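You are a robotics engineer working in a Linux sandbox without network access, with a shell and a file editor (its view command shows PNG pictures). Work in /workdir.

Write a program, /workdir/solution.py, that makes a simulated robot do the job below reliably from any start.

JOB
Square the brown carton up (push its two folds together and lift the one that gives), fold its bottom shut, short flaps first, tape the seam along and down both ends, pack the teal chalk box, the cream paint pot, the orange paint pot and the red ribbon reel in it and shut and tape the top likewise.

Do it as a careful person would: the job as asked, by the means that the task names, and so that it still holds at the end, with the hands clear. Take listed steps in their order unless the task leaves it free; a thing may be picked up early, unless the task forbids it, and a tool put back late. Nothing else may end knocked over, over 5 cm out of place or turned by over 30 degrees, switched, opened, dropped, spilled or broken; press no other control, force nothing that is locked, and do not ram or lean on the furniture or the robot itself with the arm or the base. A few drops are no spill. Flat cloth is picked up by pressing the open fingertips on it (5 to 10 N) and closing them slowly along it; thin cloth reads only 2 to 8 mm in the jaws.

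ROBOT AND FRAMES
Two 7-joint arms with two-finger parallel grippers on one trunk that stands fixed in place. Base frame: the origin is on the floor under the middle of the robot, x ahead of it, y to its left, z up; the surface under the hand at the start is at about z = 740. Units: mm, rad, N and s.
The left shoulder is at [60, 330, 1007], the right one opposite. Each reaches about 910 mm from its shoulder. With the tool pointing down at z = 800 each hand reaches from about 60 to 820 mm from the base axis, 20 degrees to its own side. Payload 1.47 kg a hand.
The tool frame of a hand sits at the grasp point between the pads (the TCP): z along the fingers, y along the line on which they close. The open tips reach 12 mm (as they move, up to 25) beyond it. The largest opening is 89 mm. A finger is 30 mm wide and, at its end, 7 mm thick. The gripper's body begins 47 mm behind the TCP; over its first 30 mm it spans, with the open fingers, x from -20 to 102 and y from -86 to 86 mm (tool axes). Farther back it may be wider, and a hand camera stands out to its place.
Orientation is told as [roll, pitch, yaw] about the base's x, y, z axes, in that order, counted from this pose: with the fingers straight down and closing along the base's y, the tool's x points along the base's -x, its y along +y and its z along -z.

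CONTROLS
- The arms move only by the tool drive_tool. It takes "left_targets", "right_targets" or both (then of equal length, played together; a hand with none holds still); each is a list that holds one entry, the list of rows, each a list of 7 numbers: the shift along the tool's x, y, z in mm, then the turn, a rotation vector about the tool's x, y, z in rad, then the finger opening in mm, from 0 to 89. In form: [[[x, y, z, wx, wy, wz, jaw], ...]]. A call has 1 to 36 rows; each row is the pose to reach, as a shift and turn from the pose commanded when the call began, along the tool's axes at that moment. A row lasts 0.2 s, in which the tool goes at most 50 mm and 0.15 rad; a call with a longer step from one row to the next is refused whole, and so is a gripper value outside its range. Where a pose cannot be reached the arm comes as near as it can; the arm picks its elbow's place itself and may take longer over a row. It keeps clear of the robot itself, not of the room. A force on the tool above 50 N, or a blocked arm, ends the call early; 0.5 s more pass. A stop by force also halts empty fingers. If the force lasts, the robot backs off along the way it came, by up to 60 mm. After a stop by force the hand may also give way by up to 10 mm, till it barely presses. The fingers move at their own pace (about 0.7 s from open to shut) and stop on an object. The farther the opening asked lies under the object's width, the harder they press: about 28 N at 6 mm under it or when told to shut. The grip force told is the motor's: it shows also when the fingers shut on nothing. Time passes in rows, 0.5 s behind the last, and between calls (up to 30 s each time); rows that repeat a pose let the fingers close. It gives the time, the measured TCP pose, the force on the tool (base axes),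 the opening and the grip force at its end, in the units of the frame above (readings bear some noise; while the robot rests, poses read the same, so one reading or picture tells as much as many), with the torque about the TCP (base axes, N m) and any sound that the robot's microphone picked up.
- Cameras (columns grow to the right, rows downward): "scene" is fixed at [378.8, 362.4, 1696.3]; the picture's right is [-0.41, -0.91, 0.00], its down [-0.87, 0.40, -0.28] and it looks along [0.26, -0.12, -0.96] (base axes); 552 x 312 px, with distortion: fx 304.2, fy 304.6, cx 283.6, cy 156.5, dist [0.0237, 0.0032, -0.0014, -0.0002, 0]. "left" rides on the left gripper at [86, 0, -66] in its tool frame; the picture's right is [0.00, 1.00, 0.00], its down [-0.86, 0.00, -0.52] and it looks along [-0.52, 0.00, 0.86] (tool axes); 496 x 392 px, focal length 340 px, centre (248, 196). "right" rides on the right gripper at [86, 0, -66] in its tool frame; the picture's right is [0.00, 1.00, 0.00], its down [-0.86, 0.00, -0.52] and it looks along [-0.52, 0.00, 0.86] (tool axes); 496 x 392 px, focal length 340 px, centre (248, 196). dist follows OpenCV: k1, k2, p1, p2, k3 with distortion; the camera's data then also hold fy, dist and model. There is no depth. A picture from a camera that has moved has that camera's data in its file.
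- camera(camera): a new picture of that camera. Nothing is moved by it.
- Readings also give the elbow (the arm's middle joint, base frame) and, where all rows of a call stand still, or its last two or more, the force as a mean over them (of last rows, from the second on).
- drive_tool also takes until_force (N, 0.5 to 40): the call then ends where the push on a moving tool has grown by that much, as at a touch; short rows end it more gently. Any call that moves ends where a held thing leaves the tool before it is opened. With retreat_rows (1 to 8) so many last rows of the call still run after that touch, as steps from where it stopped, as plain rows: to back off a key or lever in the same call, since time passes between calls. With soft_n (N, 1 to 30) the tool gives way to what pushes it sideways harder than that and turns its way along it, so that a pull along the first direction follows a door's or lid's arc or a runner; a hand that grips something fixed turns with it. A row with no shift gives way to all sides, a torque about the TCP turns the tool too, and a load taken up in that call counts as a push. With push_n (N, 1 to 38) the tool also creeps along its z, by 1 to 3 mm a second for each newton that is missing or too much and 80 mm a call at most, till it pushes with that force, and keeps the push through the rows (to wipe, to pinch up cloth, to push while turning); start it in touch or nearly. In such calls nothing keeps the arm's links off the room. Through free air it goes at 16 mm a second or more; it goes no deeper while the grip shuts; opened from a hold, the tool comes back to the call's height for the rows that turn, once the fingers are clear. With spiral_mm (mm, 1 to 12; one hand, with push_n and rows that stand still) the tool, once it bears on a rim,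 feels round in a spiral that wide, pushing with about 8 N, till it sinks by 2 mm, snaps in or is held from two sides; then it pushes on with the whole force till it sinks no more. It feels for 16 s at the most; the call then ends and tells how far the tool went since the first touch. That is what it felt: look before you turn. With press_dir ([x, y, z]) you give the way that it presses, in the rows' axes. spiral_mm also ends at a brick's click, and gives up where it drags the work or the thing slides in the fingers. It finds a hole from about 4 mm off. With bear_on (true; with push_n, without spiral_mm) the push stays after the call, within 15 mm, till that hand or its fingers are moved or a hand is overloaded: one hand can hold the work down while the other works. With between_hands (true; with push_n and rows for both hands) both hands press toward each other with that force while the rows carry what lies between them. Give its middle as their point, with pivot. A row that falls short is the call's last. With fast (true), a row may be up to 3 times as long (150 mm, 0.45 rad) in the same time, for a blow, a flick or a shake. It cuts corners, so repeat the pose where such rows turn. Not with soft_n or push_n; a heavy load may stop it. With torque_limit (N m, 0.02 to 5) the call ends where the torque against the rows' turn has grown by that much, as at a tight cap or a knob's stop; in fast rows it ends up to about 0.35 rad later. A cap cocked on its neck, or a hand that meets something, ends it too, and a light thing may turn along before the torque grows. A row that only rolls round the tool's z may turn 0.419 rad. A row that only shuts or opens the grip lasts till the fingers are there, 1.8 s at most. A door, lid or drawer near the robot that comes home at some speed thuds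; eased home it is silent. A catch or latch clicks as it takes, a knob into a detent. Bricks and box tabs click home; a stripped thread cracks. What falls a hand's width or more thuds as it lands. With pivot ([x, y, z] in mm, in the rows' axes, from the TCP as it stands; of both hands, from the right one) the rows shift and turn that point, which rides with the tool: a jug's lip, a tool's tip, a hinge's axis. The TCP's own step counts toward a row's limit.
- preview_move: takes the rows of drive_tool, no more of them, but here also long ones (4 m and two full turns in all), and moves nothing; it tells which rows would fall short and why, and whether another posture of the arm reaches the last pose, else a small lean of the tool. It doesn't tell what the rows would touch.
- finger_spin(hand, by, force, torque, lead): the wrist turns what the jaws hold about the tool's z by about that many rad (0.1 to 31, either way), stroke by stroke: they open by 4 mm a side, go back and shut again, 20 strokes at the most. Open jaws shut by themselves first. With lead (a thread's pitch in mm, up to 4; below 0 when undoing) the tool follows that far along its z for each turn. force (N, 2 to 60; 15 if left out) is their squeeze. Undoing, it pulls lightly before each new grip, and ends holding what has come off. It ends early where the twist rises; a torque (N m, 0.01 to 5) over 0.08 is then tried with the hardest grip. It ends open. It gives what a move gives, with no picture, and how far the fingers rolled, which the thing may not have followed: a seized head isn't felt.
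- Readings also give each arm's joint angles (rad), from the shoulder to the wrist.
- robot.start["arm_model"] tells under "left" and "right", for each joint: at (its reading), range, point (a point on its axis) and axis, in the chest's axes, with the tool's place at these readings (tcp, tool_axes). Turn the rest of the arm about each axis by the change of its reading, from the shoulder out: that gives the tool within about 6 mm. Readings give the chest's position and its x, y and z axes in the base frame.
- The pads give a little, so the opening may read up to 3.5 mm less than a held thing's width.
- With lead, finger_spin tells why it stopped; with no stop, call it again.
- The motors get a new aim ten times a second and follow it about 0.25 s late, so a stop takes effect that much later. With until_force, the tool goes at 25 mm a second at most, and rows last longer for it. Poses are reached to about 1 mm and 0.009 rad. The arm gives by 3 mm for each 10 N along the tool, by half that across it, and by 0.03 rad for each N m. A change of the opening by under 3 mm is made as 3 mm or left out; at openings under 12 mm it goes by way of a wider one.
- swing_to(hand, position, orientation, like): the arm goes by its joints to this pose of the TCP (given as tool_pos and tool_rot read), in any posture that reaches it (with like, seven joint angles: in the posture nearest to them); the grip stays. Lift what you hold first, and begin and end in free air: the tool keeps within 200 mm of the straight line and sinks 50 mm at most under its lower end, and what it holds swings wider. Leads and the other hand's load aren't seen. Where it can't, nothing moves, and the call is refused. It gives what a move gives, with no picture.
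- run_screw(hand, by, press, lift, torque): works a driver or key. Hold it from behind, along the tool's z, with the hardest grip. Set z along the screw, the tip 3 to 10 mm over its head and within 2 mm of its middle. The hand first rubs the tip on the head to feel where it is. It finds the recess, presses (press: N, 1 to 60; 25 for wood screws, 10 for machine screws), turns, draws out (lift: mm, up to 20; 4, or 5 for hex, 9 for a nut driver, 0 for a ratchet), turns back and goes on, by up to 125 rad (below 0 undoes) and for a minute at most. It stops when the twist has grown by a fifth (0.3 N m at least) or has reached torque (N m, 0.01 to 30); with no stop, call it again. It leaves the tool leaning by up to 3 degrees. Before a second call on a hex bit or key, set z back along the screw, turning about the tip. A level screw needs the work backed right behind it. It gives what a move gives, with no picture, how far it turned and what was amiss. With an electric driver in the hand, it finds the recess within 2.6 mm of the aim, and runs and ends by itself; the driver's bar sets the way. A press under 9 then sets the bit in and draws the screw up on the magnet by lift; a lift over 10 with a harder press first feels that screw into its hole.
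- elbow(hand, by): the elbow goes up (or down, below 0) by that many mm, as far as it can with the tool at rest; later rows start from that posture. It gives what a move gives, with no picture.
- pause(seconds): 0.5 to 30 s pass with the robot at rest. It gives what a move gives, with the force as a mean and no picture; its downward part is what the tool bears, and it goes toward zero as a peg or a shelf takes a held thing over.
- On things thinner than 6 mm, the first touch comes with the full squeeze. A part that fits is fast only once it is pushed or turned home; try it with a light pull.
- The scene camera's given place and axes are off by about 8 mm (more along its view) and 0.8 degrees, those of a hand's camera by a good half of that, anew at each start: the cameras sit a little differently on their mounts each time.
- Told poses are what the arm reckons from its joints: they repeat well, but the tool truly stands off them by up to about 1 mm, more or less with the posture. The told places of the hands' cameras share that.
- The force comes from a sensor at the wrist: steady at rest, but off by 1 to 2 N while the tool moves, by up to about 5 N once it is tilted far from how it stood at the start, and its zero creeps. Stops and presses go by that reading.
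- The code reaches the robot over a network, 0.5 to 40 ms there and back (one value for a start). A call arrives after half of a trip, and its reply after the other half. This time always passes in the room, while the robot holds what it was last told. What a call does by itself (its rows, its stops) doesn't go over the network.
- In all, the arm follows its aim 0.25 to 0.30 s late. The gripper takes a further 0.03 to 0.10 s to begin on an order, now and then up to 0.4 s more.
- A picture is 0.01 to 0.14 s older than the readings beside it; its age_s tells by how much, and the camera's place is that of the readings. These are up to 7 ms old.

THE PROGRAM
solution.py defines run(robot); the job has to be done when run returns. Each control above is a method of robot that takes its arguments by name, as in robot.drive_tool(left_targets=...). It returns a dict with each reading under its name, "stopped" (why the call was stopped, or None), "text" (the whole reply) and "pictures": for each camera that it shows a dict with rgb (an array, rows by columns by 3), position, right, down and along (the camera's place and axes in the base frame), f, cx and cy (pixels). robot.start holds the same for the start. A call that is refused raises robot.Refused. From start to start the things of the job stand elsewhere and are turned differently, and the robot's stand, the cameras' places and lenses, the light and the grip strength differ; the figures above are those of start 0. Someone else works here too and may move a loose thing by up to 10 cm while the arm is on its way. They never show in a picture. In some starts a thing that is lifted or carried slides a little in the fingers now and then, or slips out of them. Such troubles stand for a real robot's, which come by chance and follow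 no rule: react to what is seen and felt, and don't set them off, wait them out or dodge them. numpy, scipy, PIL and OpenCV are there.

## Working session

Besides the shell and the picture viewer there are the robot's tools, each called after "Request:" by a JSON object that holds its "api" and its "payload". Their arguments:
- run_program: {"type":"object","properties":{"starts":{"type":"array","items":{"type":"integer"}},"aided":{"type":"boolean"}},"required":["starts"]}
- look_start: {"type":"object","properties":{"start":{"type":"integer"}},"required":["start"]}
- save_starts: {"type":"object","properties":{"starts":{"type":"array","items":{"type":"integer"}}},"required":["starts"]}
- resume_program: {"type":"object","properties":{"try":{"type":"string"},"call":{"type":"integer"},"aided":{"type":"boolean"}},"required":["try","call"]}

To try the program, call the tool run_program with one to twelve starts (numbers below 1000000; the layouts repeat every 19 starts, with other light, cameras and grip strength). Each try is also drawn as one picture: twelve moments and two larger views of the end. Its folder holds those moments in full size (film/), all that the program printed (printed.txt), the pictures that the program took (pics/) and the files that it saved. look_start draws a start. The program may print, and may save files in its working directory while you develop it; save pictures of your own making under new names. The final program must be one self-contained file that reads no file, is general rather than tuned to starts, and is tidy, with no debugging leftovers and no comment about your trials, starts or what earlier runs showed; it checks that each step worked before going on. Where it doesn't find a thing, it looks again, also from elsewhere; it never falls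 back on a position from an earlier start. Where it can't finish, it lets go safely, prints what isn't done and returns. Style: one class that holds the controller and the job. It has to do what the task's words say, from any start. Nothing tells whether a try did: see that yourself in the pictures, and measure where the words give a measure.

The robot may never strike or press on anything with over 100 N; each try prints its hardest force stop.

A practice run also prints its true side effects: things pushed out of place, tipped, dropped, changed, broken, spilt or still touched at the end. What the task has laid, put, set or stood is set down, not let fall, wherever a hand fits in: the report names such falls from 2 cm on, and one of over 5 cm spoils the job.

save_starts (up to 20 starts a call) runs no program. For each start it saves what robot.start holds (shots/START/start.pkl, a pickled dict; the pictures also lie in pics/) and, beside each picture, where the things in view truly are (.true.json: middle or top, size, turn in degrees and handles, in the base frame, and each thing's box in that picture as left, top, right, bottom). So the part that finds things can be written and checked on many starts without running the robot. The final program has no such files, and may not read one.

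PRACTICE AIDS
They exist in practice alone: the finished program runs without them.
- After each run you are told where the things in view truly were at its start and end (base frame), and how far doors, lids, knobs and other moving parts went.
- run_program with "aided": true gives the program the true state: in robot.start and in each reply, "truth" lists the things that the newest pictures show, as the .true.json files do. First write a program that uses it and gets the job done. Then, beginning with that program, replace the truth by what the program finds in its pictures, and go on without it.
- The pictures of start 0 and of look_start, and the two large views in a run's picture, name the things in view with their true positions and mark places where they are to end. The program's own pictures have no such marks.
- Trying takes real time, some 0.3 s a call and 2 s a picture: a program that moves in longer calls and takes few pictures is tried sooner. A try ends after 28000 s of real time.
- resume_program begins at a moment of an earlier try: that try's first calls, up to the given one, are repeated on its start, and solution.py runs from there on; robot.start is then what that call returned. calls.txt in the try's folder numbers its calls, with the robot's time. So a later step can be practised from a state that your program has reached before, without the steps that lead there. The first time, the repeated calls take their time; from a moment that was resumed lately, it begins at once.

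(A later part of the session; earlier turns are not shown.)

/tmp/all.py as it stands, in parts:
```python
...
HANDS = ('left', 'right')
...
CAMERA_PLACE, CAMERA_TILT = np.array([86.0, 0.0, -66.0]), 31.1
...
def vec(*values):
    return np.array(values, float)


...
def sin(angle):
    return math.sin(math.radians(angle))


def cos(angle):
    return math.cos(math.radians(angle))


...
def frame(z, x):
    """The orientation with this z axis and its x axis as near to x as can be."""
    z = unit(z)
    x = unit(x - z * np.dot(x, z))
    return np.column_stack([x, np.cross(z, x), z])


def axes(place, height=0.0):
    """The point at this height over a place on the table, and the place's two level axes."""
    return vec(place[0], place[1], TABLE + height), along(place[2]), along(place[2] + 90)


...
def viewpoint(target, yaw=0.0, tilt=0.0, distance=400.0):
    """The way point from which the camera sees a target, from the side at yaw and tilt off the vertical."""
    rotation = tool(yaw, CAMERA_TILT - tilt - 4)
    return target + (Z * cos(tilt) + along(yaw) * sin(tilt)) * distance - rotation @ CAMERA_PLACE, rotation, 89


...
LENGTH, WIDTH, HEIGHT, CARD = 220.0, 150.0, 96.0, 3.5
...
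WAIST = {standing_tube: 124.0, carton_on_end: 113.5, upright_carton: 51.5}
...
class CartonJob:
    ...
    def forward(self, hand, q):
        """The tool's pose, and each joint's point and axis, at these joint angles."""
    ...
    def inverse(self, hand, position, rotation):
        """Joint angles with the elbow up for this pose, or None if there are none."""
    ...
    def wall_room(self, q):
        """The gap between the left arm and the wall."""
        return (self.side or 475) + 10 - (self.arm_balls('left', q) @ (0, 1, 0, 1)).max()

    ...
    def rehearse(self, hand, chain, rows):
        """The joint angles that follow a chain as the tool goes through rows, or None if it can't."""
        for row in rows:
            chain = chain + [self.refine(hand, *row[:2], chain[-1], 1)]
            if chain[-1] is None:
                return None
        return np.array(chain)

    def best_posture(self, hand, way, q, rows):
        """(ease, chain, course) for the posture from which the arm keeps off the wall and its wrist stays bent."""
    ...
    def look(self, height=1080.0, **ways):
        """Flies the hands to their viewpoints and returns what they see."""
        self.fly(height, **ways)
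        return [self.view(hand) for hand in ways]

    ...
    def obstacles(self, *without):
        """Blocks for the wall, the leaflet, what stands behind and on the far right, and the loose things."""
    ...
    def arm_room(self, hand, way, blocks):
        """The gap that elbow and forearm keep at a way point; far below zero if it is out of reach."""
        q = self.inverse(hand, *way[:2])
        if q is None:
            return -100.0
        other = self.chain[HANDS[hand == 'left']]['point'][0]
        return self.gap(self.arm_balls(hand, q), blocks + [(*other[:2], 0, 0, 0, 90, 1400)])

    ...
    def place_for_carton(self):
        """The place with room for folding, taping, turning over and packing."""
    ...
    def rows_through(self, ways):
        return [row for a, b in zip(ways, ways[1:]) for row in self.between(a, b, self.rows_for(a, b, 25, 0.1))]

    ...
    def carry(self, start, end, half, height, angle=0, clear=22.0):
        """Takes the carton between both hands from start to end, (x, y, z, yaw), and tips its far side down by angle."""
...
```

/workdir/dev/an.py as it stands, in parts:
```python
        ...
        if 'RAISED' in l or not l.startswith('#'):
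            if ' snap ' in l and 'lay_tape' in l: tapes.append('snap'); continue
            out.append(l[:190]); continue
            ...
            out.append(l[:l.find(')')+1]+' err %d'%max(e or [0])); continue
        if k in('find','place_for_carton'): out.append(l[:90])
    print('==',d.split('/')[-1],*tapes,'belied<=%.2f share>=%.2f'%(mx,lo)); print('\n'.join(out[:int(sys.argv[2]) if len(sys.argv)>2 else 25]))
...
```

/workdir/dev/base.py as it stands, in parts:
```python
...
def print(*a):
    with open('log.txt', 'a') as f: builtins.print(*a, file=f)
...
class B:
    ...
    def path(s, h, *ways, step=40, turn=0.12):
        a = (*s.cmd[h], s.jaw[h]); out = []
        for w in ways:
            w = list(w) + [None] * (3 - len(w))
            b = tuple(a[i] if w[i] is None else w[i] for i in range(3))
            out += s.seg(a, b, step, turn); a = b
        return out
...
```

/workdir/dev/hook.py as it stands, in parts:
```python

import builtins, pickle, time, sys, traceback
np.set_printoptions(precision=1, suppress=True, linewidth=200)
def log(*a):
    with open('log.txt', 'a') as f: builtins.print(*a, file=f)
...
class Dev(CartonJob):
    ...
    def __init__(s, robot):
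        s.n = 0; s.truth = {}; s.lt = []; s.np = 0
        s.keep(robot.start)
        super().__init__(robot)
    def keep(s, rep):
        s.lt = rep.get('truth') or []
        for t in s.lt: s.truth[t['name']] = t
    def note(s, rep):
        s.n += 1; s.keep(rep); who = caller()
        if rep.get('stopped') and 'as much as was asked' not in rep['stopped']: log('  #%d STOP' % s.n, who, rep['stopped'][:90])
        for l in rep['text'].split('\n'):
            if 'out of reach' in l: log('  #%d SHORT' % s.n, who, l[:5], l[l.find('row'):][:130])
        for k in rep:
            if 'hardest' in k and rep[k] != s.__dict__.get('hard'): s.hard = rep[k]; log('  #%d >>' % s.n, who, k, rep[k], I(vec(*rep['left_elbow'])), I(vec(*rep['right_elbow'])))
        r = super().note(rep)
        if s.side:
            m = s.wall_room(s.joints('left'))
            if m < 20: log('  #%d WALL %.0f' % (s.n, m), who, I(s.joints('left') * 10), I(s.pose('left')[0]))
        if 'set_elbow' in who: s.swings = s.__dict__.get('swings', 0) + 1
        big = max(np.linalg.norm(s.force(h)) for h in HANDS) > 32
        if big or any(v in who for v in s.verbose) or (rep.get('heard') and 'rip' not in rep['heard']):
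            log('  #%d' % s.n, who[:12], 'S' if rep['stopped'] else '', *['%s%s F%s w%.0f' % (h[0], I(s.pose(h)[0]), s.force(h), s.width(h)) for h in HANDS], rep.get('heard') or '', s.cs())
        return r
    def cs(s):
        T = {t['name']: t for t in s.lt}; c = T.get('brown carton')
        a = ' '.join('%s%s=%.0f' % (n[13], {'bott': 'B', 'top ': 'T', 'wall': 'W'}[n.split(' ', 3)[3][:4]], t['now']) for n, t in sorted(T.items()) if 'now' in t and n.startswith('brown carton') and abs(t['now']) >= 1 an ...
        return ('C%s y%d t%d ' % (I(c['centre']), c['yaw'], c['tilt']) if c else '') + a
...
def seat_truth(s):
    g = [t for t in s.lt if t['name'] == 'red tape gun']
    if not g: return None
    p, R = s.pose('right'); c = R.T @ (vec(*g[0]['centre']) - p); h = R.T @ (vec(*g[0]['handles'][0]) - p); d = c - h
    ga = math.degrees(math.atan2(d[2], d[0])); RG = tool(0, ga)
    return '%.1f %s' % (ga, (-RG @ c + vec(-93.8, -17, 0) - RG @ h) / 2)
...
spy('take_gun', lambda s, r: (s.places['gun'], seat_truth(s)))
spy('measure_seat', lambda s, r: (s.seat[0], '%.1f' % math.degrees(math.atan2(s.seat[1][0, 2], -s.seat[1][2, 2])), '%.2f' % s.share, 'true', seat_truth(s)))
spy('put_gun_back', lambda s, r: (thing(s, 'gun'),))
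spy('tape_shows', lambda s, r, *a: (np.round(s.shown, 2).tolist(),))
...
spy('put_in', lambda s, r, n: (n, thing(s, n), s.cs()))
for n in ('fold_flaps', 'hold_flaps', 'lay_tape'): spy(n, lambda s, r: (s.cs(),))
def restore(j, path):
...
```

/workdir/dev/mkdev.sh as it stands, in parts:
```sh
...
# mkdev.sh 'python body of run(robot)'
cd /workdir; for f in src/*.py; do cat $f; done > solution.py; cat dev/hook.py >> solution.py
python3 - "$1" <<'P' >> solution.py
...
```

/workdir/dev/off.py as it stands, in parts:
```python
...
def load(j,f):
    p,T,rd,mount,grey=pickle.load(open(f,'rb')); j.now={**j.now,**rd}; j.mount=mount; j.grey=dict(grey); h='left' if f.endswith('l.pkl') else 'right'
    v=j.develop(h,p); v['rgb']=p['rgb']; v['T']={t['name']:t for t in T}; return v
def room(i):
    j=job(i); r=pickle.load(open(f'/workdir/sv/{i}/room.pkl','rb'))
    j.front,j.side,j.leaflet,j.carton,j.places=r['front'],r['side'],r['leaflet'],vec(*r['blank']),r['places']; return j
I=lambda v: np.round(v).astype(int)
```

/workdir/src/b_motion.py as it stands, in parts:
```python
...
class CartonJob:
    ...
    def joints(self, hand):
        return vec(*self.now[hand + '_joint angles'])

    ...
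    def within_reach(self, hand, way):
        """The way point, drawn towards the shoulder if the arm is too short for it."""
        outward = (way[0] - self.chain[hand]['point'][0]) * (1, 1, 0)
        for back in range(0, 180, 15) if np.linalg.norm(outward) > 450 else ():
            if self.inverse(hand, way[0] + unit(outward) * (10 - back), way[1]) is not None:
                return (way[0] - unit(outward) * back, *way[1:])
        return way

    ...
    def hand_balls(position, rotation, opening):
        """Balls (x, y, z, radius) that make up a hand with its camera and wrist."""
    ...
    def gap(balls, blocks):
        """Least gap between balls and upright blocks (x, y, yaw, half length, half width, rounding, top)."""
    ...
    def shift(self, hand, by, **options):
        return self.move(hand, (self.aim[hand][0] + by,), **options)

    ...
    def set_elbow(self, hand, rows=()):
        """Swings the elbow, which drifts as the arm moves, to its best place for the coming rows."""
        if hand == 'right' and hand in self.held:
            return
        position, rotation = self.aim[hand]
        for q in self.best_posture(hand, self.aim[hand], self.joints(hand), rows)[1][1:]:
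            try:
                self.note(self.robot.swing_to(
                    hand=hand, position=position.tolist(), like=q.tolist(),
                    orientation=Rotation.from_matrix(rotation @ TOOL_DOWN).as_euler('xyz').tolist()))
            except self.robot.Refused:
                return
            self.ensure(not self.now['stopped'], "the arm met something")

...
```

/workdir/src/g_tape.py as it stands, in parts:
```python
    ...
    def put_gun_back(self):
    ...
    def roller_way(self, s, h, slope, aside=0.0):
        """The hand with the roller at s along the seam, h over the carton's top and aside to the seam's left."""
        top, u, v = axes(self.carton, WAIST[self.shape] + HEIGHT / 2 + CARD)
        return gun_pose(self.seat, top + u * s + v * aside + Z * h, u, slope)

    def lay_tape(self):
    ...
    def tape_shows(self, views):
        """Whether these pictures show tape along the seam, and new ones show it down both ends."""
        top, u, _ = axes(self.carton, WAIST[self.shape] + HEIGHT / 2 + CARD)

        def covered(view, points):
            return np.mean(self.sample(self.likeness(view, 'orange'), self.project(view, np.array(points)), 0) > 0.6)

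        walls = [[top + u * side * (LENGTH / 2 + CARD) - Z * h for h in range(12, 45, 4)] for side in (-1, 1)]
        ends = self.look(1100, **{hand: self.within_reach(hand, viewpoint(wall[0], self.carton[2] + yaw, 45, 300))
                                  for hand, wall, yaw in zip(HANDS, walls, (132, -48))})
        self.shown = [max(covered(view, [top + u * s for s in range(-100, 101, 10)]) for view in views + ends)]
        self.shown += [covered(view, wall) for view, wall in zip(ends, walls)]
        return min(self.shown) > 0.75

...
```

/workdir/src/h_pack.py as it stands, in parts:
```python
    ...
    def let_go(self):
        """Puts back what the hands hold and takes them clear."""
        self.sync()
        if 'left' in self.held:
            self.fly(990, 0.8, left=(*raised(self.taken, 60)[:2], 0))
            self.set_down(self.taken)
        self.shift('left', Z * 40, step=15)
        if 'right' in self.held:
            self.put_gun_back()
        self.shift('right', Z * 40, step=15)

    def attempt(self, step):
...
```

```bash
cd /workdir; grep -E '^ *#(8[4-9]|9[0-9]|10[0-3]) ' runs/067_start3/log.txt | cut -c1-170; cat > dev/t21.py <<'E'
from off import *
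np.set_printoptions(precision=2)
j=room(3); j.side=482; j.station=st=vec(485,60,-14)
f=sorted(glob.glob('/workdir/runs/067_start3/v_09[0-9]l.pkl')+glob.glob('/workdir/runs/067_start3/v_08[5-9]l.pkl')); print(f)
q0=vec(*pickle.load(open(f[0],'rb'))[2]['left_joint angles']); print(q0)
rs=j.carrying_style
class Done(Exception): pass
def spy(h,stages,half,angle):
    w=rs(h,stages,half,angle); W=w(); rows=j.rows_through(W)
    C=j.rehearse(h,[q0],rows)
    for q in C[::4]: print(q,'%.0f'%j.wall_room(q),I(j.forward(h,q)[0]))
    print(C[-1],j.wall_room(C[-1]))
    e,ch,C=j.best_posture(h,W[0],j.inverse(h,*W[0][:2]),rows); print(e,C[0],C[-1],j.wall_room(C[-1]))
    raise Done
j.carrying_style=spy
try: j.carry(vec(*st[:2],874,0),vec(*st[:2],874,50),113.5,886)
except Done: pass
E
cd dev; python3 t21.py
```

```text
#84 carry True [ 3  2 -3 18  5 16 16] [ 2  5  0 14  6 19 19] swings 3
#87 find_carton standing_tube [486.5  61.3 -90.4  88.5   1.    0.5] [0.88] C[408  61 864] y-90 t90 lW=89
#87 stand_up OK
#91 check_carton 0.00
  #99 WALL 11 carry<bring_to_station [ 2 -7  0 26  5 10 25] [ 357  172 1018]
#99 carry True [ 2 -7  0 26  5 10 25] [ 3  9  1  6  3 18 11] swings 4
#103 find_carton standing_tube [484.2  59.9 -39.6  90.1   0.9   0.7] [0.82] C[434   0 864] y-39 t90 bT=1 lW=89
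['/workdir/runs/067_start3/v_086l.pkl', '/workdir/runs/067_start3/v_090l.pkl']
[ 0.41 -0.19 -0.13  1.68  0.07  1.6   2.03]
[ 0.41 -0.19 -0.13  1.68  0.07  1.6   2.03] 43 [ 461  200 1168]
[ 0.38  0.09 -0.35  1.99  0.47  1.35  1.48] 59 [489 219 957]
[ 0.41  0.19 -0.32  2.08  0.54  1.17  1.42] 74 [488 194 887]
[ 0.43  0.01 -0.32  2.28  0.57  1.04  1.62] 55 [459 192 899]
[ 0.45 -0.21 -0.27  2.53  0.6   0.82  1.9 ] 32 [423 180 899]
[ 0.46 -0.39 -0.13  2.73  0.65  0.6   2.26] 18 [391 156 899]
[ 0.48 -0.4  -0.09  2.79  0.7   0.51  2.32] 19 [382 151 887]
[ 0.35 -0.65 -0.05  2.77  0.52  0.78  2.48] 2 [362 167 952]
[ 0.31 -0.74 -0.04  2.65  0.44  0.99  2.58] -0.3060799379529726
0.0 [-0.01  0.04  0.01  1.82  0.42  1.55  1.56] [ 0.04 -0.75  0.17  2.63  0.62  1.08  2.43] 51.40876382539699
```

```bash
cd /workdir/dev; sed -i 's/open(f\[0\]/open(f[1]/' t21.py; python3 t21.py | tail -11
```

```text
[ 0.3   0.05 -0.31  1.81  0.43  1.56  1.54]
[ 0.3   0.05 -0.31  1.81  0.43  1.56  1.54] 52 [ 491  230 1038]
[ 0.32  0.09 -0.29  1.99  0.46  1.35  1.48] 58 [489 219 957]
[ 0.35  0.18 -0.26  2.08  0.53  1.17  1.43] 71 [488 194 887]
[ 0.37  0.01 -0.26  2.28  0.57  1.04  1.62] 55 [459 192 899]
[ 0.39 -0.21 -0.21  2.53  0.62  0.83  1.9 ] 36 [423 179 899]
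[ 0.41 -0.38 -0.07  2.73  0.68  0.61  2.24] 24 [391 156 899]
[ 0.43 -0.4  -0.04  2.79  0.73  0.52  2.29] 24 [382 151 887]
[ 0.31 -0.65 -0.01  2.77  0.55  0.79  2.46] 9 [362 167 952]
[ 0.27 -0.74 -0.01  2.64  0.47  1.    2.55] 7.707040692161854
0.0 [-0.01  0.04  0.01  1.82  0.42  1.55  1.56] [ 0.04 -0.75  0.17  2.63  0.62  1.08  2.43] 51.40876382539699
```

```bash
cd /workdir/dev; sed -n '86,93p' ../runs/067_start3/calls.txt; sed -i 's/^    raise Done/    e,ch,C=j.best_posture(h,W[0],q0,rows); print(e,ch,C[-1],j.wall_room(C[-1]))\n    for c in j.postures(h,*W[0][:2],q0): print(len(c),c[-1])\n    raise Done/' t21.py; python3 t21.py | tail -11
```

```text
86 197.2 s camera
87 197.3 s camera
88 201.8 s drive_tool
89 203.2 s swing_to
90 203.2 s camera
91 203.2 s camera
92 210.1 s drive_tool
93 211.4 s drive_tool
0.0 [-0.01  0.04  0.01  1.82  0.42  1.55  1.56] [ 0.04 -0.75  0.17  2.63  0.62  1.08  2.43] 51.40876382539699
-3.0 [array([ 0.3 ,  0.05, -0.31,  1.81,  0.43,  1.56,  1.54]), array([-0.01,  0.04,  0.02,  1.82,  0.42,  1.55,  1.56])] [ 0.04 -0.75  0.17  2.63  0.62  1.08  2.43] 52.72992480772518
1 [ 0.3   0.05 -0.31  1.81  0.43  1.56  1.54]
2 [ 0.61  0.05 -0.63  1.82  0.44  1.56  1.54]
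3 [ 0.92  0.06 -0.95  1.82  0.46  1.57  1.53]
4 [ 1.21  0.12 -1.28  1.81  0.51  1.59  1.48]
5 [ 1.33  0.24 -1.47  1.8   0.61  1.66  1.4 ]
2 [-0.01  0.04  0.02  1.82  0.42  1.55  1.56]
3 [-0.33  0.04  0.34  1.82  0.41  1.54  1.57]
4 [-0.64  0.05  0.66  1.82  0.4   1.54  1.58]
5 [-0.95  0.06  0.98  1.83  0.38  1.53  1.6 ]
```

```bash
cd /workdir; python3 - <<'E'
def sub(f,a,b):
    p='src/'+f; s=open(p).read(); assert s.count(a)==1,(f,a,s.count(a)); open(p,'w').write(s.replace(a,b))
sub('b_motion.py','''        if hand == 'right' and hand in self.held:
            return
''','')
sub('g_tape.py','''        top, u, _ = axes(self.carton, WAIST[self.shape] + HEIGHT / 2 + CARD)

        def covered''','''        top, u, v = axes(self.carton, WAIST[self.shape] + HEIGHT / 2 + CARD)

        def covered''')
sub('g_tape.py','''        ends = self.look(1100, **{hand: self.within_reach(hand, viewpoint(wall[0], self.carton[2] + yaw, 45, 300))
                                  for hand, wall, yaw in zip(HANDS, walls, (132, -48))})
''','''        aslant = frame(v * sin(50) - Z * cos(50), u)
        ends = self.look(1100, left=viewpoint(walls[0][0], self.carton[2] + 132, 45, 300), right=self.within_reach(
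            'right', (walls[1][0] + aslant @ (vec(155, 0, -225) - CAMERA_PLACE), aslant, 89)))
''')
sub('h_pack.py','''        self.shift('left', Z * 40, step=15)
        if 'right' in self.held:
            self.put_gun_back()
        self.shift('right', Z * 40, step=15)
''','''        if self.aim['left'][0][2] < 1000:
            self.shift('left', Z * 60, step=15)
        if 'right' in self.held:
            self.put_gun_back()
''')
s=open('dev/hook.py').read()
s=s.replace("        super().__init__(robot)\n","""        super().__init__(robot)
        inner = robot.swing_to
        def swing_to(**k):
            q = s.joints(k['hand'])
            try: r = inner(**k)
            except robot.Refused as e: log('  #%d REFUSED' % s.n, k['hand'], I(q * 10), I(vec(*k['like']) * 10), str(e)[:90]); raise
            if np.abs(vec(*r[k['hand'] + '_joint angles']) - k['like']).max() > .15: log('  #%d SWING' % s.n, k['hand'], I(q * 10), I(vec(*k['like']) * 10), I(vec(*r[k['hand'] + '_joint angles']) * 10))
            return r
        s.robot = types.SimpleNamespace(**{n: getattr(robot, n) for n in ('start', 'drive_tool', 'camera', 'Refused', 'pause', 'elbow', 'preview_move')}, swing_to=swing_to)
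""")
s=s.replace("import builtins,","import types, builtins,")
s=s.replace("'%.2f' % s.share, 'true', seat_truth(s)))\nspy('put_gun","'%.2f' % s.share, 'true', seat_truth(s), I(s.joints('right') * 10)))\nspy('put_gun")
s=s.replace("        r = super().note(rep)\n","        r = super().note(rep)\n        if 'lay_tape' in who: s.__dict__.setdefault('rips', []).append({None: '.'}.get(rep.get('heard') or None) or ''.join(w[0] for w in rep['heard'].split(', ')) + ' '); s.q1 = max(s.__dict__.get('q1', 0), abs(s.joints('right')[0]))\n")
s=s.replace("for n in ('fold_flaps', 'hold_flaps', 'lay_tape'): spy(n, lambda s, r: (s.cs(),))","for n in ('fold_flaps', 'hold_flaps'): spy(n, lambda s, r: (s.cs(),))\nspy('lay_tape', lambda s, r: (''.join(s.__dict__.pop('rips')), 'q1=%.1f' % s.__dict__.pop('q1')))")
open('dev/hook.py','w').write(s)
s=open('dev/an.py').read()
s=s.replace("if k in('find','place_for_carton')","if k in('find','place_for_carton','lay_tape')").replace("if 'lying' in l and not 76<float(re.findall(r'\\[([^\\]]*)\\]',l)[0].split()[3])<100 and sh>0","if 'lying' in l and 4<float(re.findall(r'\\[([^\\]]*)\\]',l)[0].split()[3])<76").replace("tapes.append('snap'); ","")
open('dev/an.py','w').write(s)
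import sys; sys.path.insert(0,'/workdir/dev')
from off import *
for i in (0,1,6,7,13,14,18):
    j=room(i); st=j.place_for_carton(); o=[]
    for sh in (standing_tube,upright_carton):
        top,u,v=axes(st,WAIST[sh]+HEIGHT/2+CARD); a=frame(v*sin(50)-Z*cos(50),u); h='right'
        w0=(top+u*113.5-Z*12+a@(vec(155,0,-225)-CAMERA_PLACE),a,89); w=j.within_reach(h,w0); q=j.inverse(h,*w[:2])
        cam=w[0]+w[1]@CAMERA_PLACE; ob=j.obstacles()+[(*st,116,81,0,top[2])]
        o.append('back%d s%d z%d room%d arm%d'%(np.linalg.norm(w[0]-w0[0]),(cam-top)@u,w[0][2],j.gap(j.hand_balls(*w),ob),j.arm_room(h,w,ob)))
    print(i,st,' | '.join(o))
E
dev/mkdev.sh "j=Dev(robot); j.work()"
```

```text
0 [511.  45. -14.] back0 s268 z1005 room95 arm261 | back0 s268 z933 room94 arm208
1 [440.  90. -14.] back0 s268 z1005 room95 arm281 | back0 s268 z933 room77 arm222
6 [497.  90. -14.] back0 s268 z1005 room95 arm257 | back0 s268 z933 room88 arm204
7 [547.  75. -10.] back0 s268 z1005 room95 arm267 | back0 s268 z933 room95 arm216
13 [440.  60. -14.] back0 s268 z1005 room73 arm268 | back0 s268 z933 room48 arm224
14 [440.  60. -14.] back0 s268 z1005 room74 arm268 | back0 s268 z933 room48 arm224
18 [440. 120. -10.] back0 s268 z1005 room95 arm271 | back0 s268 z933 room90 arm219
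```

Request:
{"api": "run_program", "payload": {"starts": [1,4,5,9,10,11,22,26], "aided": true}}

```text
start 1: the program ran to its end; ended at 1006 s after 419 calls; force stops 0; side effects: none; picture: runs/069_start1/film.png
truly, at the start (base frame, mm): brown carton middle [499.0, 70.0, 742.0], turned -95.0 degrees; teal chalk box middle [579.0, 355.0, 752.0], turned 55.0 degrees; brown carton inside top [457.0, 73.0, 819.0], turned -95.0 degrees; cream paint pot middle [490.0, 285.0, 767.0], turned 79.0 degrees; orange paint pot middle [388.0, 333.0, 767.0], turned 154.0 degrees; red ribbon reel middle [592.0, 251.0, 755.0], turned 109.0 degrees; brown carton back wall middle [487.0, -80.0, 751.0], turned to 178.0 degrees (shut 90.0, open 0.0); brown carton back bottom flap middle [401.0, -73.0, 751.0], turned to 0.0 degrees (shut 90.0, open 0.0); brown carton back top flap middle [573.0, -87.0, 751.0], turned to 0.0 degrees (shut 90.0, open 0.0); brown carton front bottom flap middle [413.0, 76.0, 742.0], turned to -0.0 degrees (shut 90.0, open 0.0); brown carton left wall middle [502.0, 105.0, 748.0], turned to 2.0 degrees (shut 90.0, open 0.0); brown carton left bottom flap middle [420.0, 111.0, 748.0], turned to 0.0 degrees (shut 90.0, open 0.0); brown carton front top flap middle [585.0, 63.0, 742.0], turned to -0.0 degrees (shut 90.0, open 0.0); red tape gun middle [459.0, -300.0, 769.0], turned 14.0 degrees; brown carton left top flap middle [584.0, 98.0, 748.0], turned to 0.0 degrees (shut 90.0, open 0.0); carton leaflet middle [784.0, 4.0, 873.0], turned -85.0 degrees
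truly, at the end (base frame, mm): brown carton middle [424.0, 14.0, 790.0], turned 166.0 degrees; brown carton right top flap middle [370.0, 106.0, 834.0], turned to 90.0 degrees (shut 90.0, open 0.0); brown carton back top flap middle [451.0, 126.0, 838.0], turned to 90.3 degrees (shut 90.0, open 0.0); brown carton right wall middle [333.0, 115.0, 790.0], turned to 90.0 degrees (shut 90.0, open 0.0); brown carton front top flap middle [433.0, 51.0, 838.0], turned to 90.2 degrees (shut 90.0, open 0.0); brown carton back wall middle [460.0, 163.0, 790.0], turned to 90.0 degrees (shut 90.0, open 0.0); red tape gun middle [457.0, -312.0, 769.0], turned -8.0 degrees; brown carton left top flap middle [514.0, 71.0, 834.0], turned to 90.0 degrees (shut 90.0, open 0.0); red rose pick middle [425.0, -507.0, 777.0], turned -27.0 degrees; orange pumpkin pick middle [500.0, -508.0, 782.0], turned -121.0 degrees
truly, parts that move: brown carton back wall turns from 90 (shut) to 0 (open) degrees: 178 at the start, 45 to 178 on the way, 90 at the end; brown carton back bottom flap turns from 90 (shut) to 0 (open) degrees: 0 at the start, 0 to 90.3 on the way, 90 at the end; brown carton back top flap turns from 90 (shut) to 0 (open) degrees: 0 at the start, -0.5 to 90.3 on the way, 90.3 at the end; brown carton front bottom flap turns from 90 (shut) to 0 (open) degrees: -0 at the start, -0.8 to 90.3 on the way, 90 at the end; brown carton left wall turns from 90 (shut) to 0 (open) degrees: 2 at the start, 2 to 135 on the way, 90 at the end; brown carton left bottom flap turns from 90 (shut) to 0 (open) degrees: 0 at the start, 0 to 91.7 on the way, 89.7 at the end; brown carton front top flap turns from 90 (shut) to 0 (open) degrees: -0 at the start, -1.7 to 90.3 on the way, 90.2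 at the end; brown carton left top flap turns from 90 (shut) to 0 (open) degrees: 0 at the start, 0 to 91.2 on the way, 90 at the end

start 4: the program ran to its end; ended at 1264 s after 580 calls; force stops 0; side effects: none; picture: runs/069_start4/film.png
truly, at the start (base frame, mm): teal chalk box middle [490.0, 272.0, 752.0], turned -6.0 degrees; brown carton inside top [462.0, 67.0, 819.0], turned -127.0 degrees; cream paint pot middle [356.0, 326.0, 767.0], turned -21.0 degrees; orange paint pot middle [438.0, 367.0, 767.0], turned -102.0 degrees; red ribbon reel middle [629.0, 275.0, 755.0], turned 124.0 degrees; brown carton back wall middle [406.0, -78.0, 751.0], turned to 178.0 degrees (shut 90.0, open 0.0); brown carton back top flap middle [474.0, -130.0, 751.0], turned to 0.0 degrees (shut 90.0, open 0.0); brown carton back bottom flap middle [337.0, -26.0, 751.0], turned to 0.0 degrees (shut 90.0, open 0.0); brown carton front top flap middle [565.0, -11.0, 742.0], turned to -0.0 degrees (shut 90.0, open 0.0); brown carton left wall middle [517.0, 70.0, 748.0], turned to 2.0 degrees (shut 90.0, open 0.0); brown carton left top flap middle [583.0, 20.0, 748.0], turned to 0.0 degrees (shut 90.0, open 0.0); brown carton front bottom flap middle [427.0, 94.0, 742.0], turned to -0.0 degrees (shut 90.0, open 0.0); brown carton left bottom flap middle [451.0, 119.0, 748.0], turned to 0.0 degrees (shut 90.0, open 0.0); red tape gun middle [536.0, -307.0, 769.0], turned 0.0 degrees; carton leaflet middle [845.0, 18.0, 873.0], turned -97.0 degrees
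truly, at the end (base frame, mm): brown carton middle [485.0, -31.0, 790.0], turned 166.0 degrees; brown carton right top flap middle [433.0, 61.0, 834.0], turned to 90.0 degrees (shut 90.0, open 0.0); brown carton back top flap middle [513.0, 81.0, 838.0], turned to 90.3 degrees (shut 90.0, open 0.0); brown carton right wall middle [396.0, 71.0, 790.0], turned to 89.7 degrees (shut 90.0, open 0.0); brown carton back wall middle [523.0, 118.0, 790.0], turned to 90.3 degrees (shut 90.0, open 0.0); brown carton front top flap middle [495.0, 6.0, 838.0], turned to 90.2 degrees (shut 90.0, open 0.0); brown carton left top flap middle [575.0, 25.0, 834.0], turned to 90.0 degrees (shut 90.0, open 0.0)
truly, parts that move: brown carton back wall turns from 90 (shut) to 0 (open) degrees: 178 at the start, 45.1 to 178 on the way, 90.3 at the end; brown carton back top flap turns from 90 (shut) to 0 (open) degrees: 0 at the start, -0.2 to 90.3 on the way, 90.3 at the end; brown carton back bottom flap turns from 90 (shut) to 0 (open) degrees: 0 at the start, 0 to 90.3 on the way, 90 at the end; brown carton front top flap turns from 90 (shut) to 0 (open) degrees: -0 at the start, -0.8 to 90.3 on the way, 90.2 at the end; brown carton left wall turns from 90 (shut) to 0 (open) degrees: 2 at the start, 2 to 134.9 on the way, 89.7 at the end; brown carton left top flap turns from 90 (shut) to 0 (open) degrees: 0 at the start, 0 to 91.2 on the way, 90 at the end; brown carton front bottom flap turns from 90 (shut) to 0 (open) degrees: -0 at the start, -0 to 90.3 on the way, 90 at the end; brown carton left bottom flap turns from 90 (shut) to 0 (open) degrees: 0 at the start, 0 to 91.6 on the way, 89.7 at the end
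Stopped: the tape gun couldn't be picked up. Not done: taping the top.

start 5: the program ran to its end; ended at 1032 s after 418 calls; force stops 0; side effects: none; picture: runs/069_start5/film.png
truly, at the start (base frame, mm): brown carton middle [512.0, 180.0, 742.0], turned -85.0 degrees; teal chalk box middle [620.0, 452.0, 752.0], turned -66.0 degrees; brown carton inside top [470.0, 176.0, 818.0], turned -85.0 degrees; cream paint pot middle [602.0, 356.0, 767.0], turned -179.0 degrees; orange paint pot middle [526.0, 394.0, 767.0], turned 123.0 degrees; red ribbon reel middle [751.0, 452.0, 755.0], turned -144.0 degrees; brown carton back bottom flap middle [438.0, 23.0, 751.0], turned to 0.0 degrees (shut 90.0, open 0.0); brown carton back wall middle [524.0, 30.0, 751.0], turned to 178.0 degrees (shut 90.0, open 0.0); brown carton front bottom flap middle [426.0, 173.0, 742.0], turned to 0.0 degrees (shut 90.0, open 0.0); brown carton back top flap middle [610.0, 37.0, 751.0], turned to 0.0 degrees (shut 90.0, open 0.0); brown carton left bottom flap middle [427.0, 208.0, 748.0], turned to 0.0 degrees (shut 90.0, open 0.0); brown carton left wall middle [509.0, 215.0, 748.0], turned to 2.0 degrees (shut 90.0, open 0.0); brown carton front top flap middle [598.0, 186.0, 742.0], turned to 0.0 degrees (shut 90.0, open 0.0); brown carton left top flap middle [591.0, 221.0, 748.0], turned to 0.0 degrees (shut 90.0, open 0.0); red tape gun middle [582.0, -225.0, 769.0], turned 19.0 degrees
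truly, at the end (base frame, mm): brown carton middle [498.0, -31.0, 790.0], turned 166.0 degrees; brown carton right top flap middle [445.0, 61.0, 834.0], turned to 90.0 degrees (shut 90.0, open 0.0); brown carton right wall middle [408.0, 70.0, 790.0], turned to 89.9 degrees (shut 90.0, open 0.0); brown carton back top flap middle [526.0, 81.0, 838.0], turned to 90.3 degrees (shut 90.0, open 0.0); brown carton back wall middle [535.0, 118.0, 790.0], turned to 90.1 degrees (shut 90.0, open 0.0); brown carton front top flap middle [507.0, 6.0, 838.0], turned to 90.2 degrees (shut 90.0, open 0.0); red rose pick middle [575.0, -407.0, 777.0], turned -27.0 degrees; brown carton left top flap middle [588.0, 25.0, 834.0], turned to 90.0 degrees (shut 90.0, open 0.0); red tape gun middle [588.0, -227.0, 769.0], turned 18.0 degrees
truly, parts that move: brown carton back bottom flap turns from 90 (shut) to 0 (open) degrees: 0 at the start, 0 to 90.3 on the way, 90 at the end; brown carton back wall turns from 90 (shut) to 0 (open) degrees: 178 at the start, 45 to 178 on the way, 90.1 at the end; brown carton front bottom flap turns from 90 (shut) to 0 (open) degrees: 0 at the start, 0 to 90.3 on the way, 90 at the end; brown carton back top flap turns from 90 (shut) to 0 (open) degrees: 0 at the start, -0.4 to 90.3 on the way, 90.3 at the end; brown carton left bottom flap turns from 90 (shut) to 0 (open) degrees: 0 at the start, 0 to 92.1 on the way, 89.7 at the end; brown carton left wall turns from 90 (shut) to 0 (open) degrees: 2 at the start, 2 to 135 on the way, 89.9 at the end; brown carton front top flap turns from 90 (shut) to 0 (open) degrees: 0 at the start, -1.8 to 90.3 on the way, 90.2 at the end; brown carton left top flap turns from 90 (shut) to 0 (open) degrees: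 0 at the start, 0 to 91.5 on the way, 90 at the end

start 9: the program ran to its end; ended at 981 s after 399 calls; force stops 0; side effects: none; picture: runs/069_start9/film.png
truly, at the start (base frame, mm): brown carton middle [517.0, 126.0, 742.0], turned -73.0 degrees; teal chalk box middle [580.0, 365.0, 752.0], turned -41.0 degrees; brown carton inside top [476.0, 114.0, 818.0], turned -73.0 degrees; cream paint pot middle [493.0, 488.0, 767.0], turned 61.0 degrees; orange paint pot middle [457.0, 347.0, 767.0], turned 48.0 degrees; red ribbon reel middle [688.0, 369.0, 755.0], turned 82.0 degrees; brown carton back bottom flap middle [477.0, -42.0, 751.0], turned to 0.0 degrees (shut 90.0, open 0.0); brown carton front bottom flap middle [434.0, 102.0, 742.0], turned to 0.0 degrees (shut 90.0, open 0.0); brown carton back wall middle [560.0, -17.0, 751.0], turned to 178.0 degrees (shut 90.0, open 0.0); brown carton left bottom flap middle [428.0, 136.0, 748.0], turned to 0.0 degrees (shut 90.0, open 0.0); brown carton left wall middle [507.0, 160.0, 748.0], turned to 2.0 degrees (shut 90.0, open 0.0); brown carton back top flap middle [642.0, 7.0, 751.0], turned to 0.0 degrees (shut 90.0, open 0.0); red tape gun middle [582.0, -243.0, 769.0], turned 8.0 degrees; brown carton front top flap middle [599.0, 151.0, 742.0], turned to 0.0 degrees (shut 90.0, open 0.0); brown carton left top flap middle [586.0, 183.0, 748.0], turned to 0.0 degrees (shut 90.0, open 0.0)
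truly, at the end (base frame, mm): brown carton middle [473.0, -30.0, 790.0], turned 165.0 degrees; brown carton right top flap middle [421.0, 63.0, 834.0], turned to 90.0 degrees (shut 90.0, open 0.0); brown carton back top flap middle [502.0, 82.0, 838.0], turned to 90.3 degrees (shut 90.0, open 0.0); brown carton right wall middle [384.0, 73.0, 790.0], turned to 89.8 degrees (shut 90.0, open 0.0); brown carton back wall middle [512.0, 118.0, 790.0], turned to 90.2 degrees (shut 90.0, open 0.0); brown carton front top flap middle [483.0, 7.0, 838.0], turned to 90.2 degrees (shut 90.0, open 0.0); red rose pick middle [525.0, -457.0, 777.0], turned -27.0 degrees; brown carton left top flap middle [564.0, 25.0, 834.0], turned to 90.0 degrees (shut 90.0, open 0.0); red tape gun middle [589.0, -245.0, 769.0], turned 7.0 degrees
truly, parts that move: brown carton back bottom flap turns from 90 (shut) to 0 (open) degrees: 0 at the start, 0 to 90.3 on the way, 90 at the end; brown carton front bottom flap turns from 90 (shut) to 0 (open) degrees: 0 at the start, -0.8 to 90.3 on the way, 90 at the end; brown carton back wall turns from 90 (shut) to 0 (open) degrees: 178 at the start, 45 to 178 on the way, 90.2 at the end; brown carton left bottom flap turns from 90 (shut) to 0 (open) degrees: 0 at the start, 0 to 91.9 on the way, 89.7 at the end; brown carton left wall turns from 90 (shut) to 0 (open) degrees: 2 at the start, 2 to 135 on the way, 89.8 at the end; brown carton back top flap turns from 90 (shut) to 0 (open) degrees: 0 at the start, -0.1 to 90.3 on the way, 90.3 at the end; brown carton front top flap turns from 90 (shut) to 0 (open) degrees: 0 at the start, -1.6 to 90.3 on the way, 90.2 at the end; brown carton left top flap turns from 90 (shut) to 0 (open) degrees: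 0 at the start, 0 to 91.1 on the way, 90 at the end

start 10: the program ran to its end; ended at 709 s after 301 calls; force stops 0; side effects: kit stain is still touched; picture: runs/069_start10/film.png
truly, at the start (base frame, mm): brown carton middle [479.0, 128.0, 742.0], turned -97.0 degrees; teal chalk box middle [601.0, 408.0, 752.0], turned -135.0 degrees; brown carton inside top [437.0, 133.0, 819.0], turned -97.0 degrees; cream paint pot middle [386.0, 293.0, 767.0], turned -86.0 degrees; orange paint pot middle [404.0, 437.0, 767.0], turned 79.0 degrees; red ribbon reel middle [544.0, 308.0, 755.0], turned -84.0 degrees; brown carton back top flap middle [546.0, -32.0, 751.0], turned to 0.0 degrees (shut 90.0, open 0.0); brown carton back wall middle [460.0, -21.0, 751.0], turned to 178.0 degrees (shut 90.0, open 0.0); brown carton front top flap middle [564.0, 117.0, 742.0], turned to -0.0 degrees (shut 90.0, open 0.0); brown carton back bottom flap middle [375.0, -11.0, 751.0], turned to 0.0 degrees (shut 90.0, open 0.0); brown carton left top flap middle [565.0, 152.0, 748.0], turned to 0.0 degrees (shut 90.0, open 0.0); brown carton left wall middle [483.0, 162.0, 748.0], turned to 2.0 degrees (shut 90.0, open 0.0); brown carton front bottom flap middle [393.0, 138.0, 742.0], turned to -0.0 degrees (shut 90.0, open 0.0); brown carton left bottom flap middle [401.0, 173.0, 748.0], turned to 0.0 degrees (shut 90.0, open 0.0); carton leaflet middle [808.0, 72.0, 873.0], turned -89.0 degrees; red tape gun middle [619.0, -222.0, 769.0], turned 1.0 degrees
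truly, at the end (base frame, mm): brown carton middle [458.0, -15.0, 790.0], turned 166.0 degrees; teal chalk box middle [476.0, 60.0, 759.0], turned 126.0 degrees; brown carton inside top [477.0, 60.0, 748.0], turned 166.0 degrees; cream paint pot middle [401.0, 79.0, 774.0], turned -82.0 degrees; orange paint pot middle [404.0, 438.0, 767.0], turned 83.0 degrees; red ribbon reel middle [544.0, 308.0, 755.0], turned -84.0 degrees; brown carton front top flap middle [458.0, -15.0, 876.0], turned to 0.0 degrees (shut 90.0, open 0.0); brown carton left top flap middle [585.0, 33.0, 872.0], turned to 0.0 degrees (shut 90.0, open 0.0); brown carton back wall middle [495.0, 134.0, 790.0], turned to 90.2 degrees (shut 90.0, open 0.0); brown carton back top flap middle [495.0, 134.0, 876.0], turned to -0.0 degrees (shut 90.0, open 0.0); brown carton right wall middle [368.0, 87.0, 790.0], turned to 89.8 degrees (shut 90.0, open 0.0); brown carton back bottom flap middle [486.0, 97.0, 742.0], turned to 90.2 degrees (shut 90.0, open 0.0); brown carton right top flap middle [368.0, 87.0, 872.0], turned to 0.0 degrees (shut 90.0, open 0.0); brown carton right bottom flap middle [405.0, 77.0, 746.0], turned to 89.8 degrees (shut 90.0, open 0.0); brown carton left wall middle [585.0, 33.0, 790.0], turned to 89.8 degrees (shut 90.0, open 0.0); red tape gun middle [622.0, -224.0, 769.0], turned 1.0 degrees
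truly, parts that move: brown carton back top flap turns from 90 (shut) to 0 (open) degrees: 0 at the start, -0.1 to 1.5 on the way, -0 at the end; brown carton back wall turns from 90 (shut) to 0 (open) degrees: 178 at the start, 45 to 178 on the way, 90.2 at the end; brown carton front top flap turns from 90 (shut) to 0 (open) degrees: -0 at the start, -0.3 to 1.6 on the way, 0 at the end; brown carton back bottom flap turns from 90 (shut) to 0 (open) degrees: 0 at the start, 0 to 90.3 on the way, 90.2 at the end; brown carton left top flap turns from 90 (shut) to 0 (open) degrees: 0 at the start, 0 to 0 on the way, 0 at the end; brown carton left wall turns from 90 (shut) to 0 (open) degrees: 2 at the start, 2 to 135 on the way, 89.8 at the end; brown carton front bottom flap turns from 90 (shut) to 0 (open) degrees: -0 at the start, -0.7 to 90.3 on the way, 90.2 at the end; brown carton left bottom flap turns from 90 (shut) to 0 (open) degrees: 0 at the start, 0 to 92.4 on the way, 89.8 at the end
Stopped: something is in the way. Not done: packing, shutting the top, taping the top.

start 11: the program ran to its end; ended at 694 s after 331 calls; force stops 0; side effects: none; picture: runs/069_start11/film.png
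truly, at the start (base frame, mm): brown carton middle [635.0, 150.0, 742.0], turned -90.0 degrees; teal chalk box middle [574.0, 448.0, 752.0], turned -136.0 degrees; brown carton inside top [593.0, 150.0, 818.0], turned -90.0 degrees; cream paint pot middle [720.0, 313.0, 767.0], turned 111.0 degrees; orange paint pot middle [801.0, 269.0, 767.0], turned -42.0 degrees; red ribbon reel middle [821.0, 410.0, 755.0], turned -167.0 degrees; brown carton back bottom flap middle [549.0, 0.0, 751.0], turned to 0.0 degrees (shut 90.0, open 0.0); brown carton back wall middle [635.0, 0.0, 751.0], turned to 178.0 degrees (shut 90.0, open 0.0); brown carton front bottom flap middle [549.0, 150.0, 742.0], turned to 0.0 degrees (shut 90.0, open 0.0); brown carton left bottom flap middle [553.0, 185.0, 748.0], turned to 0.0 degrees (shut 90.0, open 0.0); brown carton left wall middle [635.0, 185.0, 748.0], turned to 2.0 degrees (shut 90.0, open 0.0); brown carton back top flap middle [721.0, 0.0, 751.0], turned to 0.0 degrees (shut 90.0, open 0.0); brown carton front top flap middle [721.0, 150.0, 742.0], turned to 0.0 degrees (shut 90.0, open 0.0); brown carton left top flap middle [717.0, 185.0, 748.0], turned to 0.0 degrees (shut 90.0, open 0.0); red tape gun middle [669.0, -246.0, 769.0], turned 10.0 degrees
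truly, at the end (base frame, mm): brown carton middle [533.0, -1.0, 864.0], turned -9.0 degrees; teal chalk box middle [574.0, 448.0, 752.0], turned -136.0 degrees; brown carton inside top [545.0, 75.0, 906.0], turned -9.0 degrees; cream paint pot middle [720.0, 313.0, 767.0], turned 111.0 degrees; orange paint pot middle [801.0, 269.0, 767.0], turned -42.0 degrees; red ribbon reel middle [821.0, 410.0, 755.0], turned -167.0 degrees; brown carton left bottom flap middle [472.0, 86.0, 908.0], turned to 90.0 degrees (shut 90.0, open 0.0); brown carton left wall middle [434.0, 91.0, 864.0], turned to 89.9 degrees (shut 90.0, open 0.0); brown carton back bottom flap middle [551.0, 113.0, 912.0], turned to 90.3 degrees (shut 90.0, open 0.0); brown carton back wall middle [556.0, 151.0, 864.0], turned to 90.1 degrees (shut 90.0, open 0.0); brown carton front bottom flap middle [539.0, 37.0, 912.0], turned to 90.2 degrees (shut 90.0, open 0.0); brown carton left top flap middle [434.0, 91.0, 782.0], turned to 0.0 degrees (shut 90.0, open 0.0); brown carton right bottom flap middle [618.0, 64.0, 908.0], turned to 90.0 degrees (shut 90.0, open 0.0); brown carton back top flap middle [556.0, 151.0, 778.0], turned to 0.2 degrees (shut 90.0, open 0.0); brown carton right wall middle [656.0, 58.0, 864.0], turned to 89.9 degrees (shut 90.0, open 0.0)
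truly, parts that move: brown carton back bottom flap turns from 90 (shut) to 0 (open) degrees: 0 at the start, 0 to 90.3 on the way, 90.3 at the end; brown carton back wall turns from 90 (shut) to 0 (open) degrees: 178 at the start, 45.1 to 178 on the way, 90.1 at the end; brown carton front bottom flap turns from 90 (shut) to 0 (open) degrees: 0 at the start, -0.2 to 90.3 on the way, 90.2 at the end; brown carton left bottom flap turns from 90 (shut) to 0 (open) degrees: 0 at the start, 0 to 92.7 on the way, 90 at the end; brown carton left wall turns from 90 (shut) to 0 (open) degrees: 2 at the start, 2 to 134.9 on the way, 89.9 at the end; brown carton back top flap turns from 90 (shut) to 0 (open) degrees: 0 at the start, -1.2 to 2.1 on the way, 0.2 at the end; brown carton front top flap turns from 90 (shut) to 0 (open) degrees: 0 at the start, -0.6 to 2.9 on the way, 1.4 at the end; brown carton left top flap turns from 90 (shut) to 0 (open) degrees: 0 at the start, 0 to 0 on the way, 0 at the end
Stopped: the gun wasn't found. Not done: taping the bottom, turning it over, packing, shutting the top, taping the top.

start 22: the program ran to its end; ended at 1147 s after 479 calls; force stops 0; side effects: none; picture: runs/069_start22/film.png
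truly, at the start (base frame, mm): teal chalk box middle [585.0, 427.0, 752.0], turned 61.0 degrees; brown carton inside top [568.0, 120.0, 819.0], turned -166.0 degrees; cream paint pot middle [346.0, 259.0, 767.0], turned 24.0 degrees; orange paint pot middle [693.0, 366.0, 767.0], turned 165.0 degrees; red ribbon reel middle [492.0, 366.0, 755.0], turned 3.0 degrees; brown carton back top flap middle [454.0, -41.0, 751.0], turned to 0.0 degrees (shut 90.0, open 0.0); brown carton back wall middle [433.0, 42.0, 751.0], turned to 178.0 degrees (shut 90.0, open 0.0); brown carton back bottom flap middle [411.0, 126.0, 751.0], turned to 0.0 degrees (shut 90.0, open 0.0); brown carton front top flap middle [599.0, -4.0, 742.0], turned to -0.0 degrees (shut 90.0, open 0.0); brown carton right bottom flap middle [378.0, 113.0, 744.0], turned to -0.0 degrees (shut 90.0, open 0.0); brown carton left top flap middle [633.0, 8.0, 748.0], turned to 0.0 degrees (shut 90.0, open 0.0); brown carton left wall middle [612.0, 88.0, 748.0], turned to 2.0 degrees (shut 90.0, open 0.0); brown carton front bottom flap middle [557.0, 163.0, 742.0], turned to -0.0 degrees (shut 90.0, open 0.0); brown carton left bottom flap middle [592.0, 168.0, 748.0], turned to 0.0 degrees (shut 90.0, open 0.0); red tape gun middle [519.0, -296.0, 769.0], turned 10.0 degrees; carton leaflet middle [824.0, 25.0, 873.0], turned -90.0 degrees
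truly, at the end (base frame, mm): brown carton middle [469.0, -16.0, 790.0], turned 166.0 degrees; brown carton right top flap middle [417.0, 76.0, 834.0], turned to 90.0 degrees (shut 90.0, open 0.0); brown carton back top flap middle [498.0, 96.0, 838.0], turned to 90.3 degrees (shut 90.0, open 0.0); brown carton right wall middle [380.0, 85.0, 790.0], turned to 90.4 degrees (shut 90.0, open 0.0); brown carton back wall middle [507.0, 133.0, 790.0], turned to 89.6 degrees (shut 90.0, open 0.0); brown carton front top flap middle [478.0, 21.0, 838.0], turned to 90.2 degrees (shut 90.0, open 0.0); red tape gun middle [507.0, -285.0, 769.0], turned 11.0 degrees; brown carton left top flap middle [560.0, 41.0, 834.0], turned to 90.0 degrees (shut 90.0, open 0.0); red rose pick middle [475.0, -507.0, 777.0], turned -27.0 degrees; orange pumpkin pick middle [550.0, -508.0, 782.0], turned -121.0 degrees
truly, parts that move: brown carton back top flap turns from 90 (shut) to 0 (open) degrees: 0 at the start, -0.5 to 90.3 on the way, 90.3 at the end; brown carton back wall turns from 90 (shut) to 0 (open) degrees: 178 at the start, 45.2 to 178 on the way, 89.6 at the end; brown carton back bottom flap turns from 90 (shut) to 0 (open) degrees: 0 at the start, 0 to 90.3 on the way, 90 at the end; brown carton front top flap turns from 90 (shut) to 0 (open) degrees: -0 at the start, -1 to 90.3 on the way, 90.2 at the end; brown carton right bottom flap turns from 90 (shut) to 0 (open) degrees: -0 at the start, -0 to 93.6 on the way, 89.7 at the end; brown carton left top flap turns from 90 (shut) to 0 (open) degrees: 0 at the start, 0 to 90.9 on the way, 90 at the end; brown carton left wall turns from 90 (shut) to 0 (open) degrees: 2 at the start, 2 to 134.8 on the way, 90.4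 at the end; brown carton front bottom flap turns from 90 (shut) to 0 (open) degrees: -0 at the start, -0 to 90.3 on the way, 90 at the end

start 26: the program ran to its end; ended at 1555 s after 678 calls; force stops 0; side effects: none; picture: runs/069_start26/film.png
truly, at the start (base frame, mm): brown carton middle [597.0, 123.0, 742.0], turned -65.0 degrees; teal chalk box middle [709.0, 372.0, 752.0], turned 17.0 degrees; brown carton inside top [558.0, 106.0, 818.0], turned -65.0 degrees; cream paint pot middle [572.0, 372.0, 767.0], turned 65.0 degrees; orange paint pot middle [621.0, 454.0, 767.0], turned 97.0 degrees; red ribbon reel middle [763.0, 468.0, 755.0], turned -59.0 degrees; brown carton front bottom flap middle [518.0, 87.0, 742.0], turned to 0.0 degrees (shut 90.0, open 0.0); brown carton back bottom flap middle [581.0, -49.0, 751.0], turned to 0.0 degrees (shut 90.0, open 0.0); brown carton left bottom flap middle [507.0, 121.0, 748.0], turned to 0.0 degrees (shut 90.0, open 0.0); brown carton left wall middle [582.0, 155.0, 748.0], turned to 2.0 degrees (shut 90.0, open 0.0); brown carton back wall middle [659.0, -13.0, 751.0], turned to 178.0 degrees (shut 90.0, open 0.0)
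truly, at the end (base frame, mm): brown carton middle [536.0, -1.0, 790.0], turned 169.0 degrees; brown carton right top flap middle [478.0, 88.0, 834.0], turned to 90.0 degrees (shut 90.0, open 0.0); brown carton right wall middle [441.0, 95.0, 790.0], turned to 89.9 degrees (shut 90.0, open 0.0); brown carton back top flap middle [557.0, 112.0, 838.0], turned to 90.3 degrees (shut 90.0, open 0.0); brown carton front top flap middle [543.0, 36.0, 838.0], turned to 90.2 degrees (shut 90.0, open 0.0); brown carton back wall middle [564.0, 150.0, 790.0], turned to 90.1 degrees (shut 90.0, open 0.0); brown carton left top flap middle [623.0, 61.0, 834.0], turned to 90.0 degrees (shut 90.0, open 0.0)
truly, parts that move: brown carton front bottom flap turns from 90 (shut) to 0 (open) degrees: 0 at the start, -0.3 to 90.3 on the way, 90 at the end; brown carton back bottom flap turns from 90 (shut) to 0 (open) degrees: 0 at the start, 0 to 90.3 on the way, 90 at the end; brown carton left bottom flap turns from 90 (shut) to 0 (open) degrees: 0 at the start, 0 to 91.5 on the way, 89.7 at the end; brown carton left wall turns from 90 (shut) to 0 (open) degrees: 2 at the start, 2 to 134.9 on the way, 89.9 at the end; brown carton back wall turns from 90 (shut) to 0 (open) degrees: 178 at the start, 45.1 to 178 on the way, 90.1 at the end; brown carton back top flap turns from 90 (shut) to 0 (open) degrees: 0 at the start, -0.8 to 90.3 on the way, 90.3 at the end; brown carton left top flap turns from 90 (shut) to 0 (open) degrees: 0 at the start, 0 to 91.5 on the way, 90 at the end; brown carton front top flap turns from 90 (shut) to 0 (open) degrees: 0 at the start, -0.9 to 90.3 on the way, 90.2 at the end
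```

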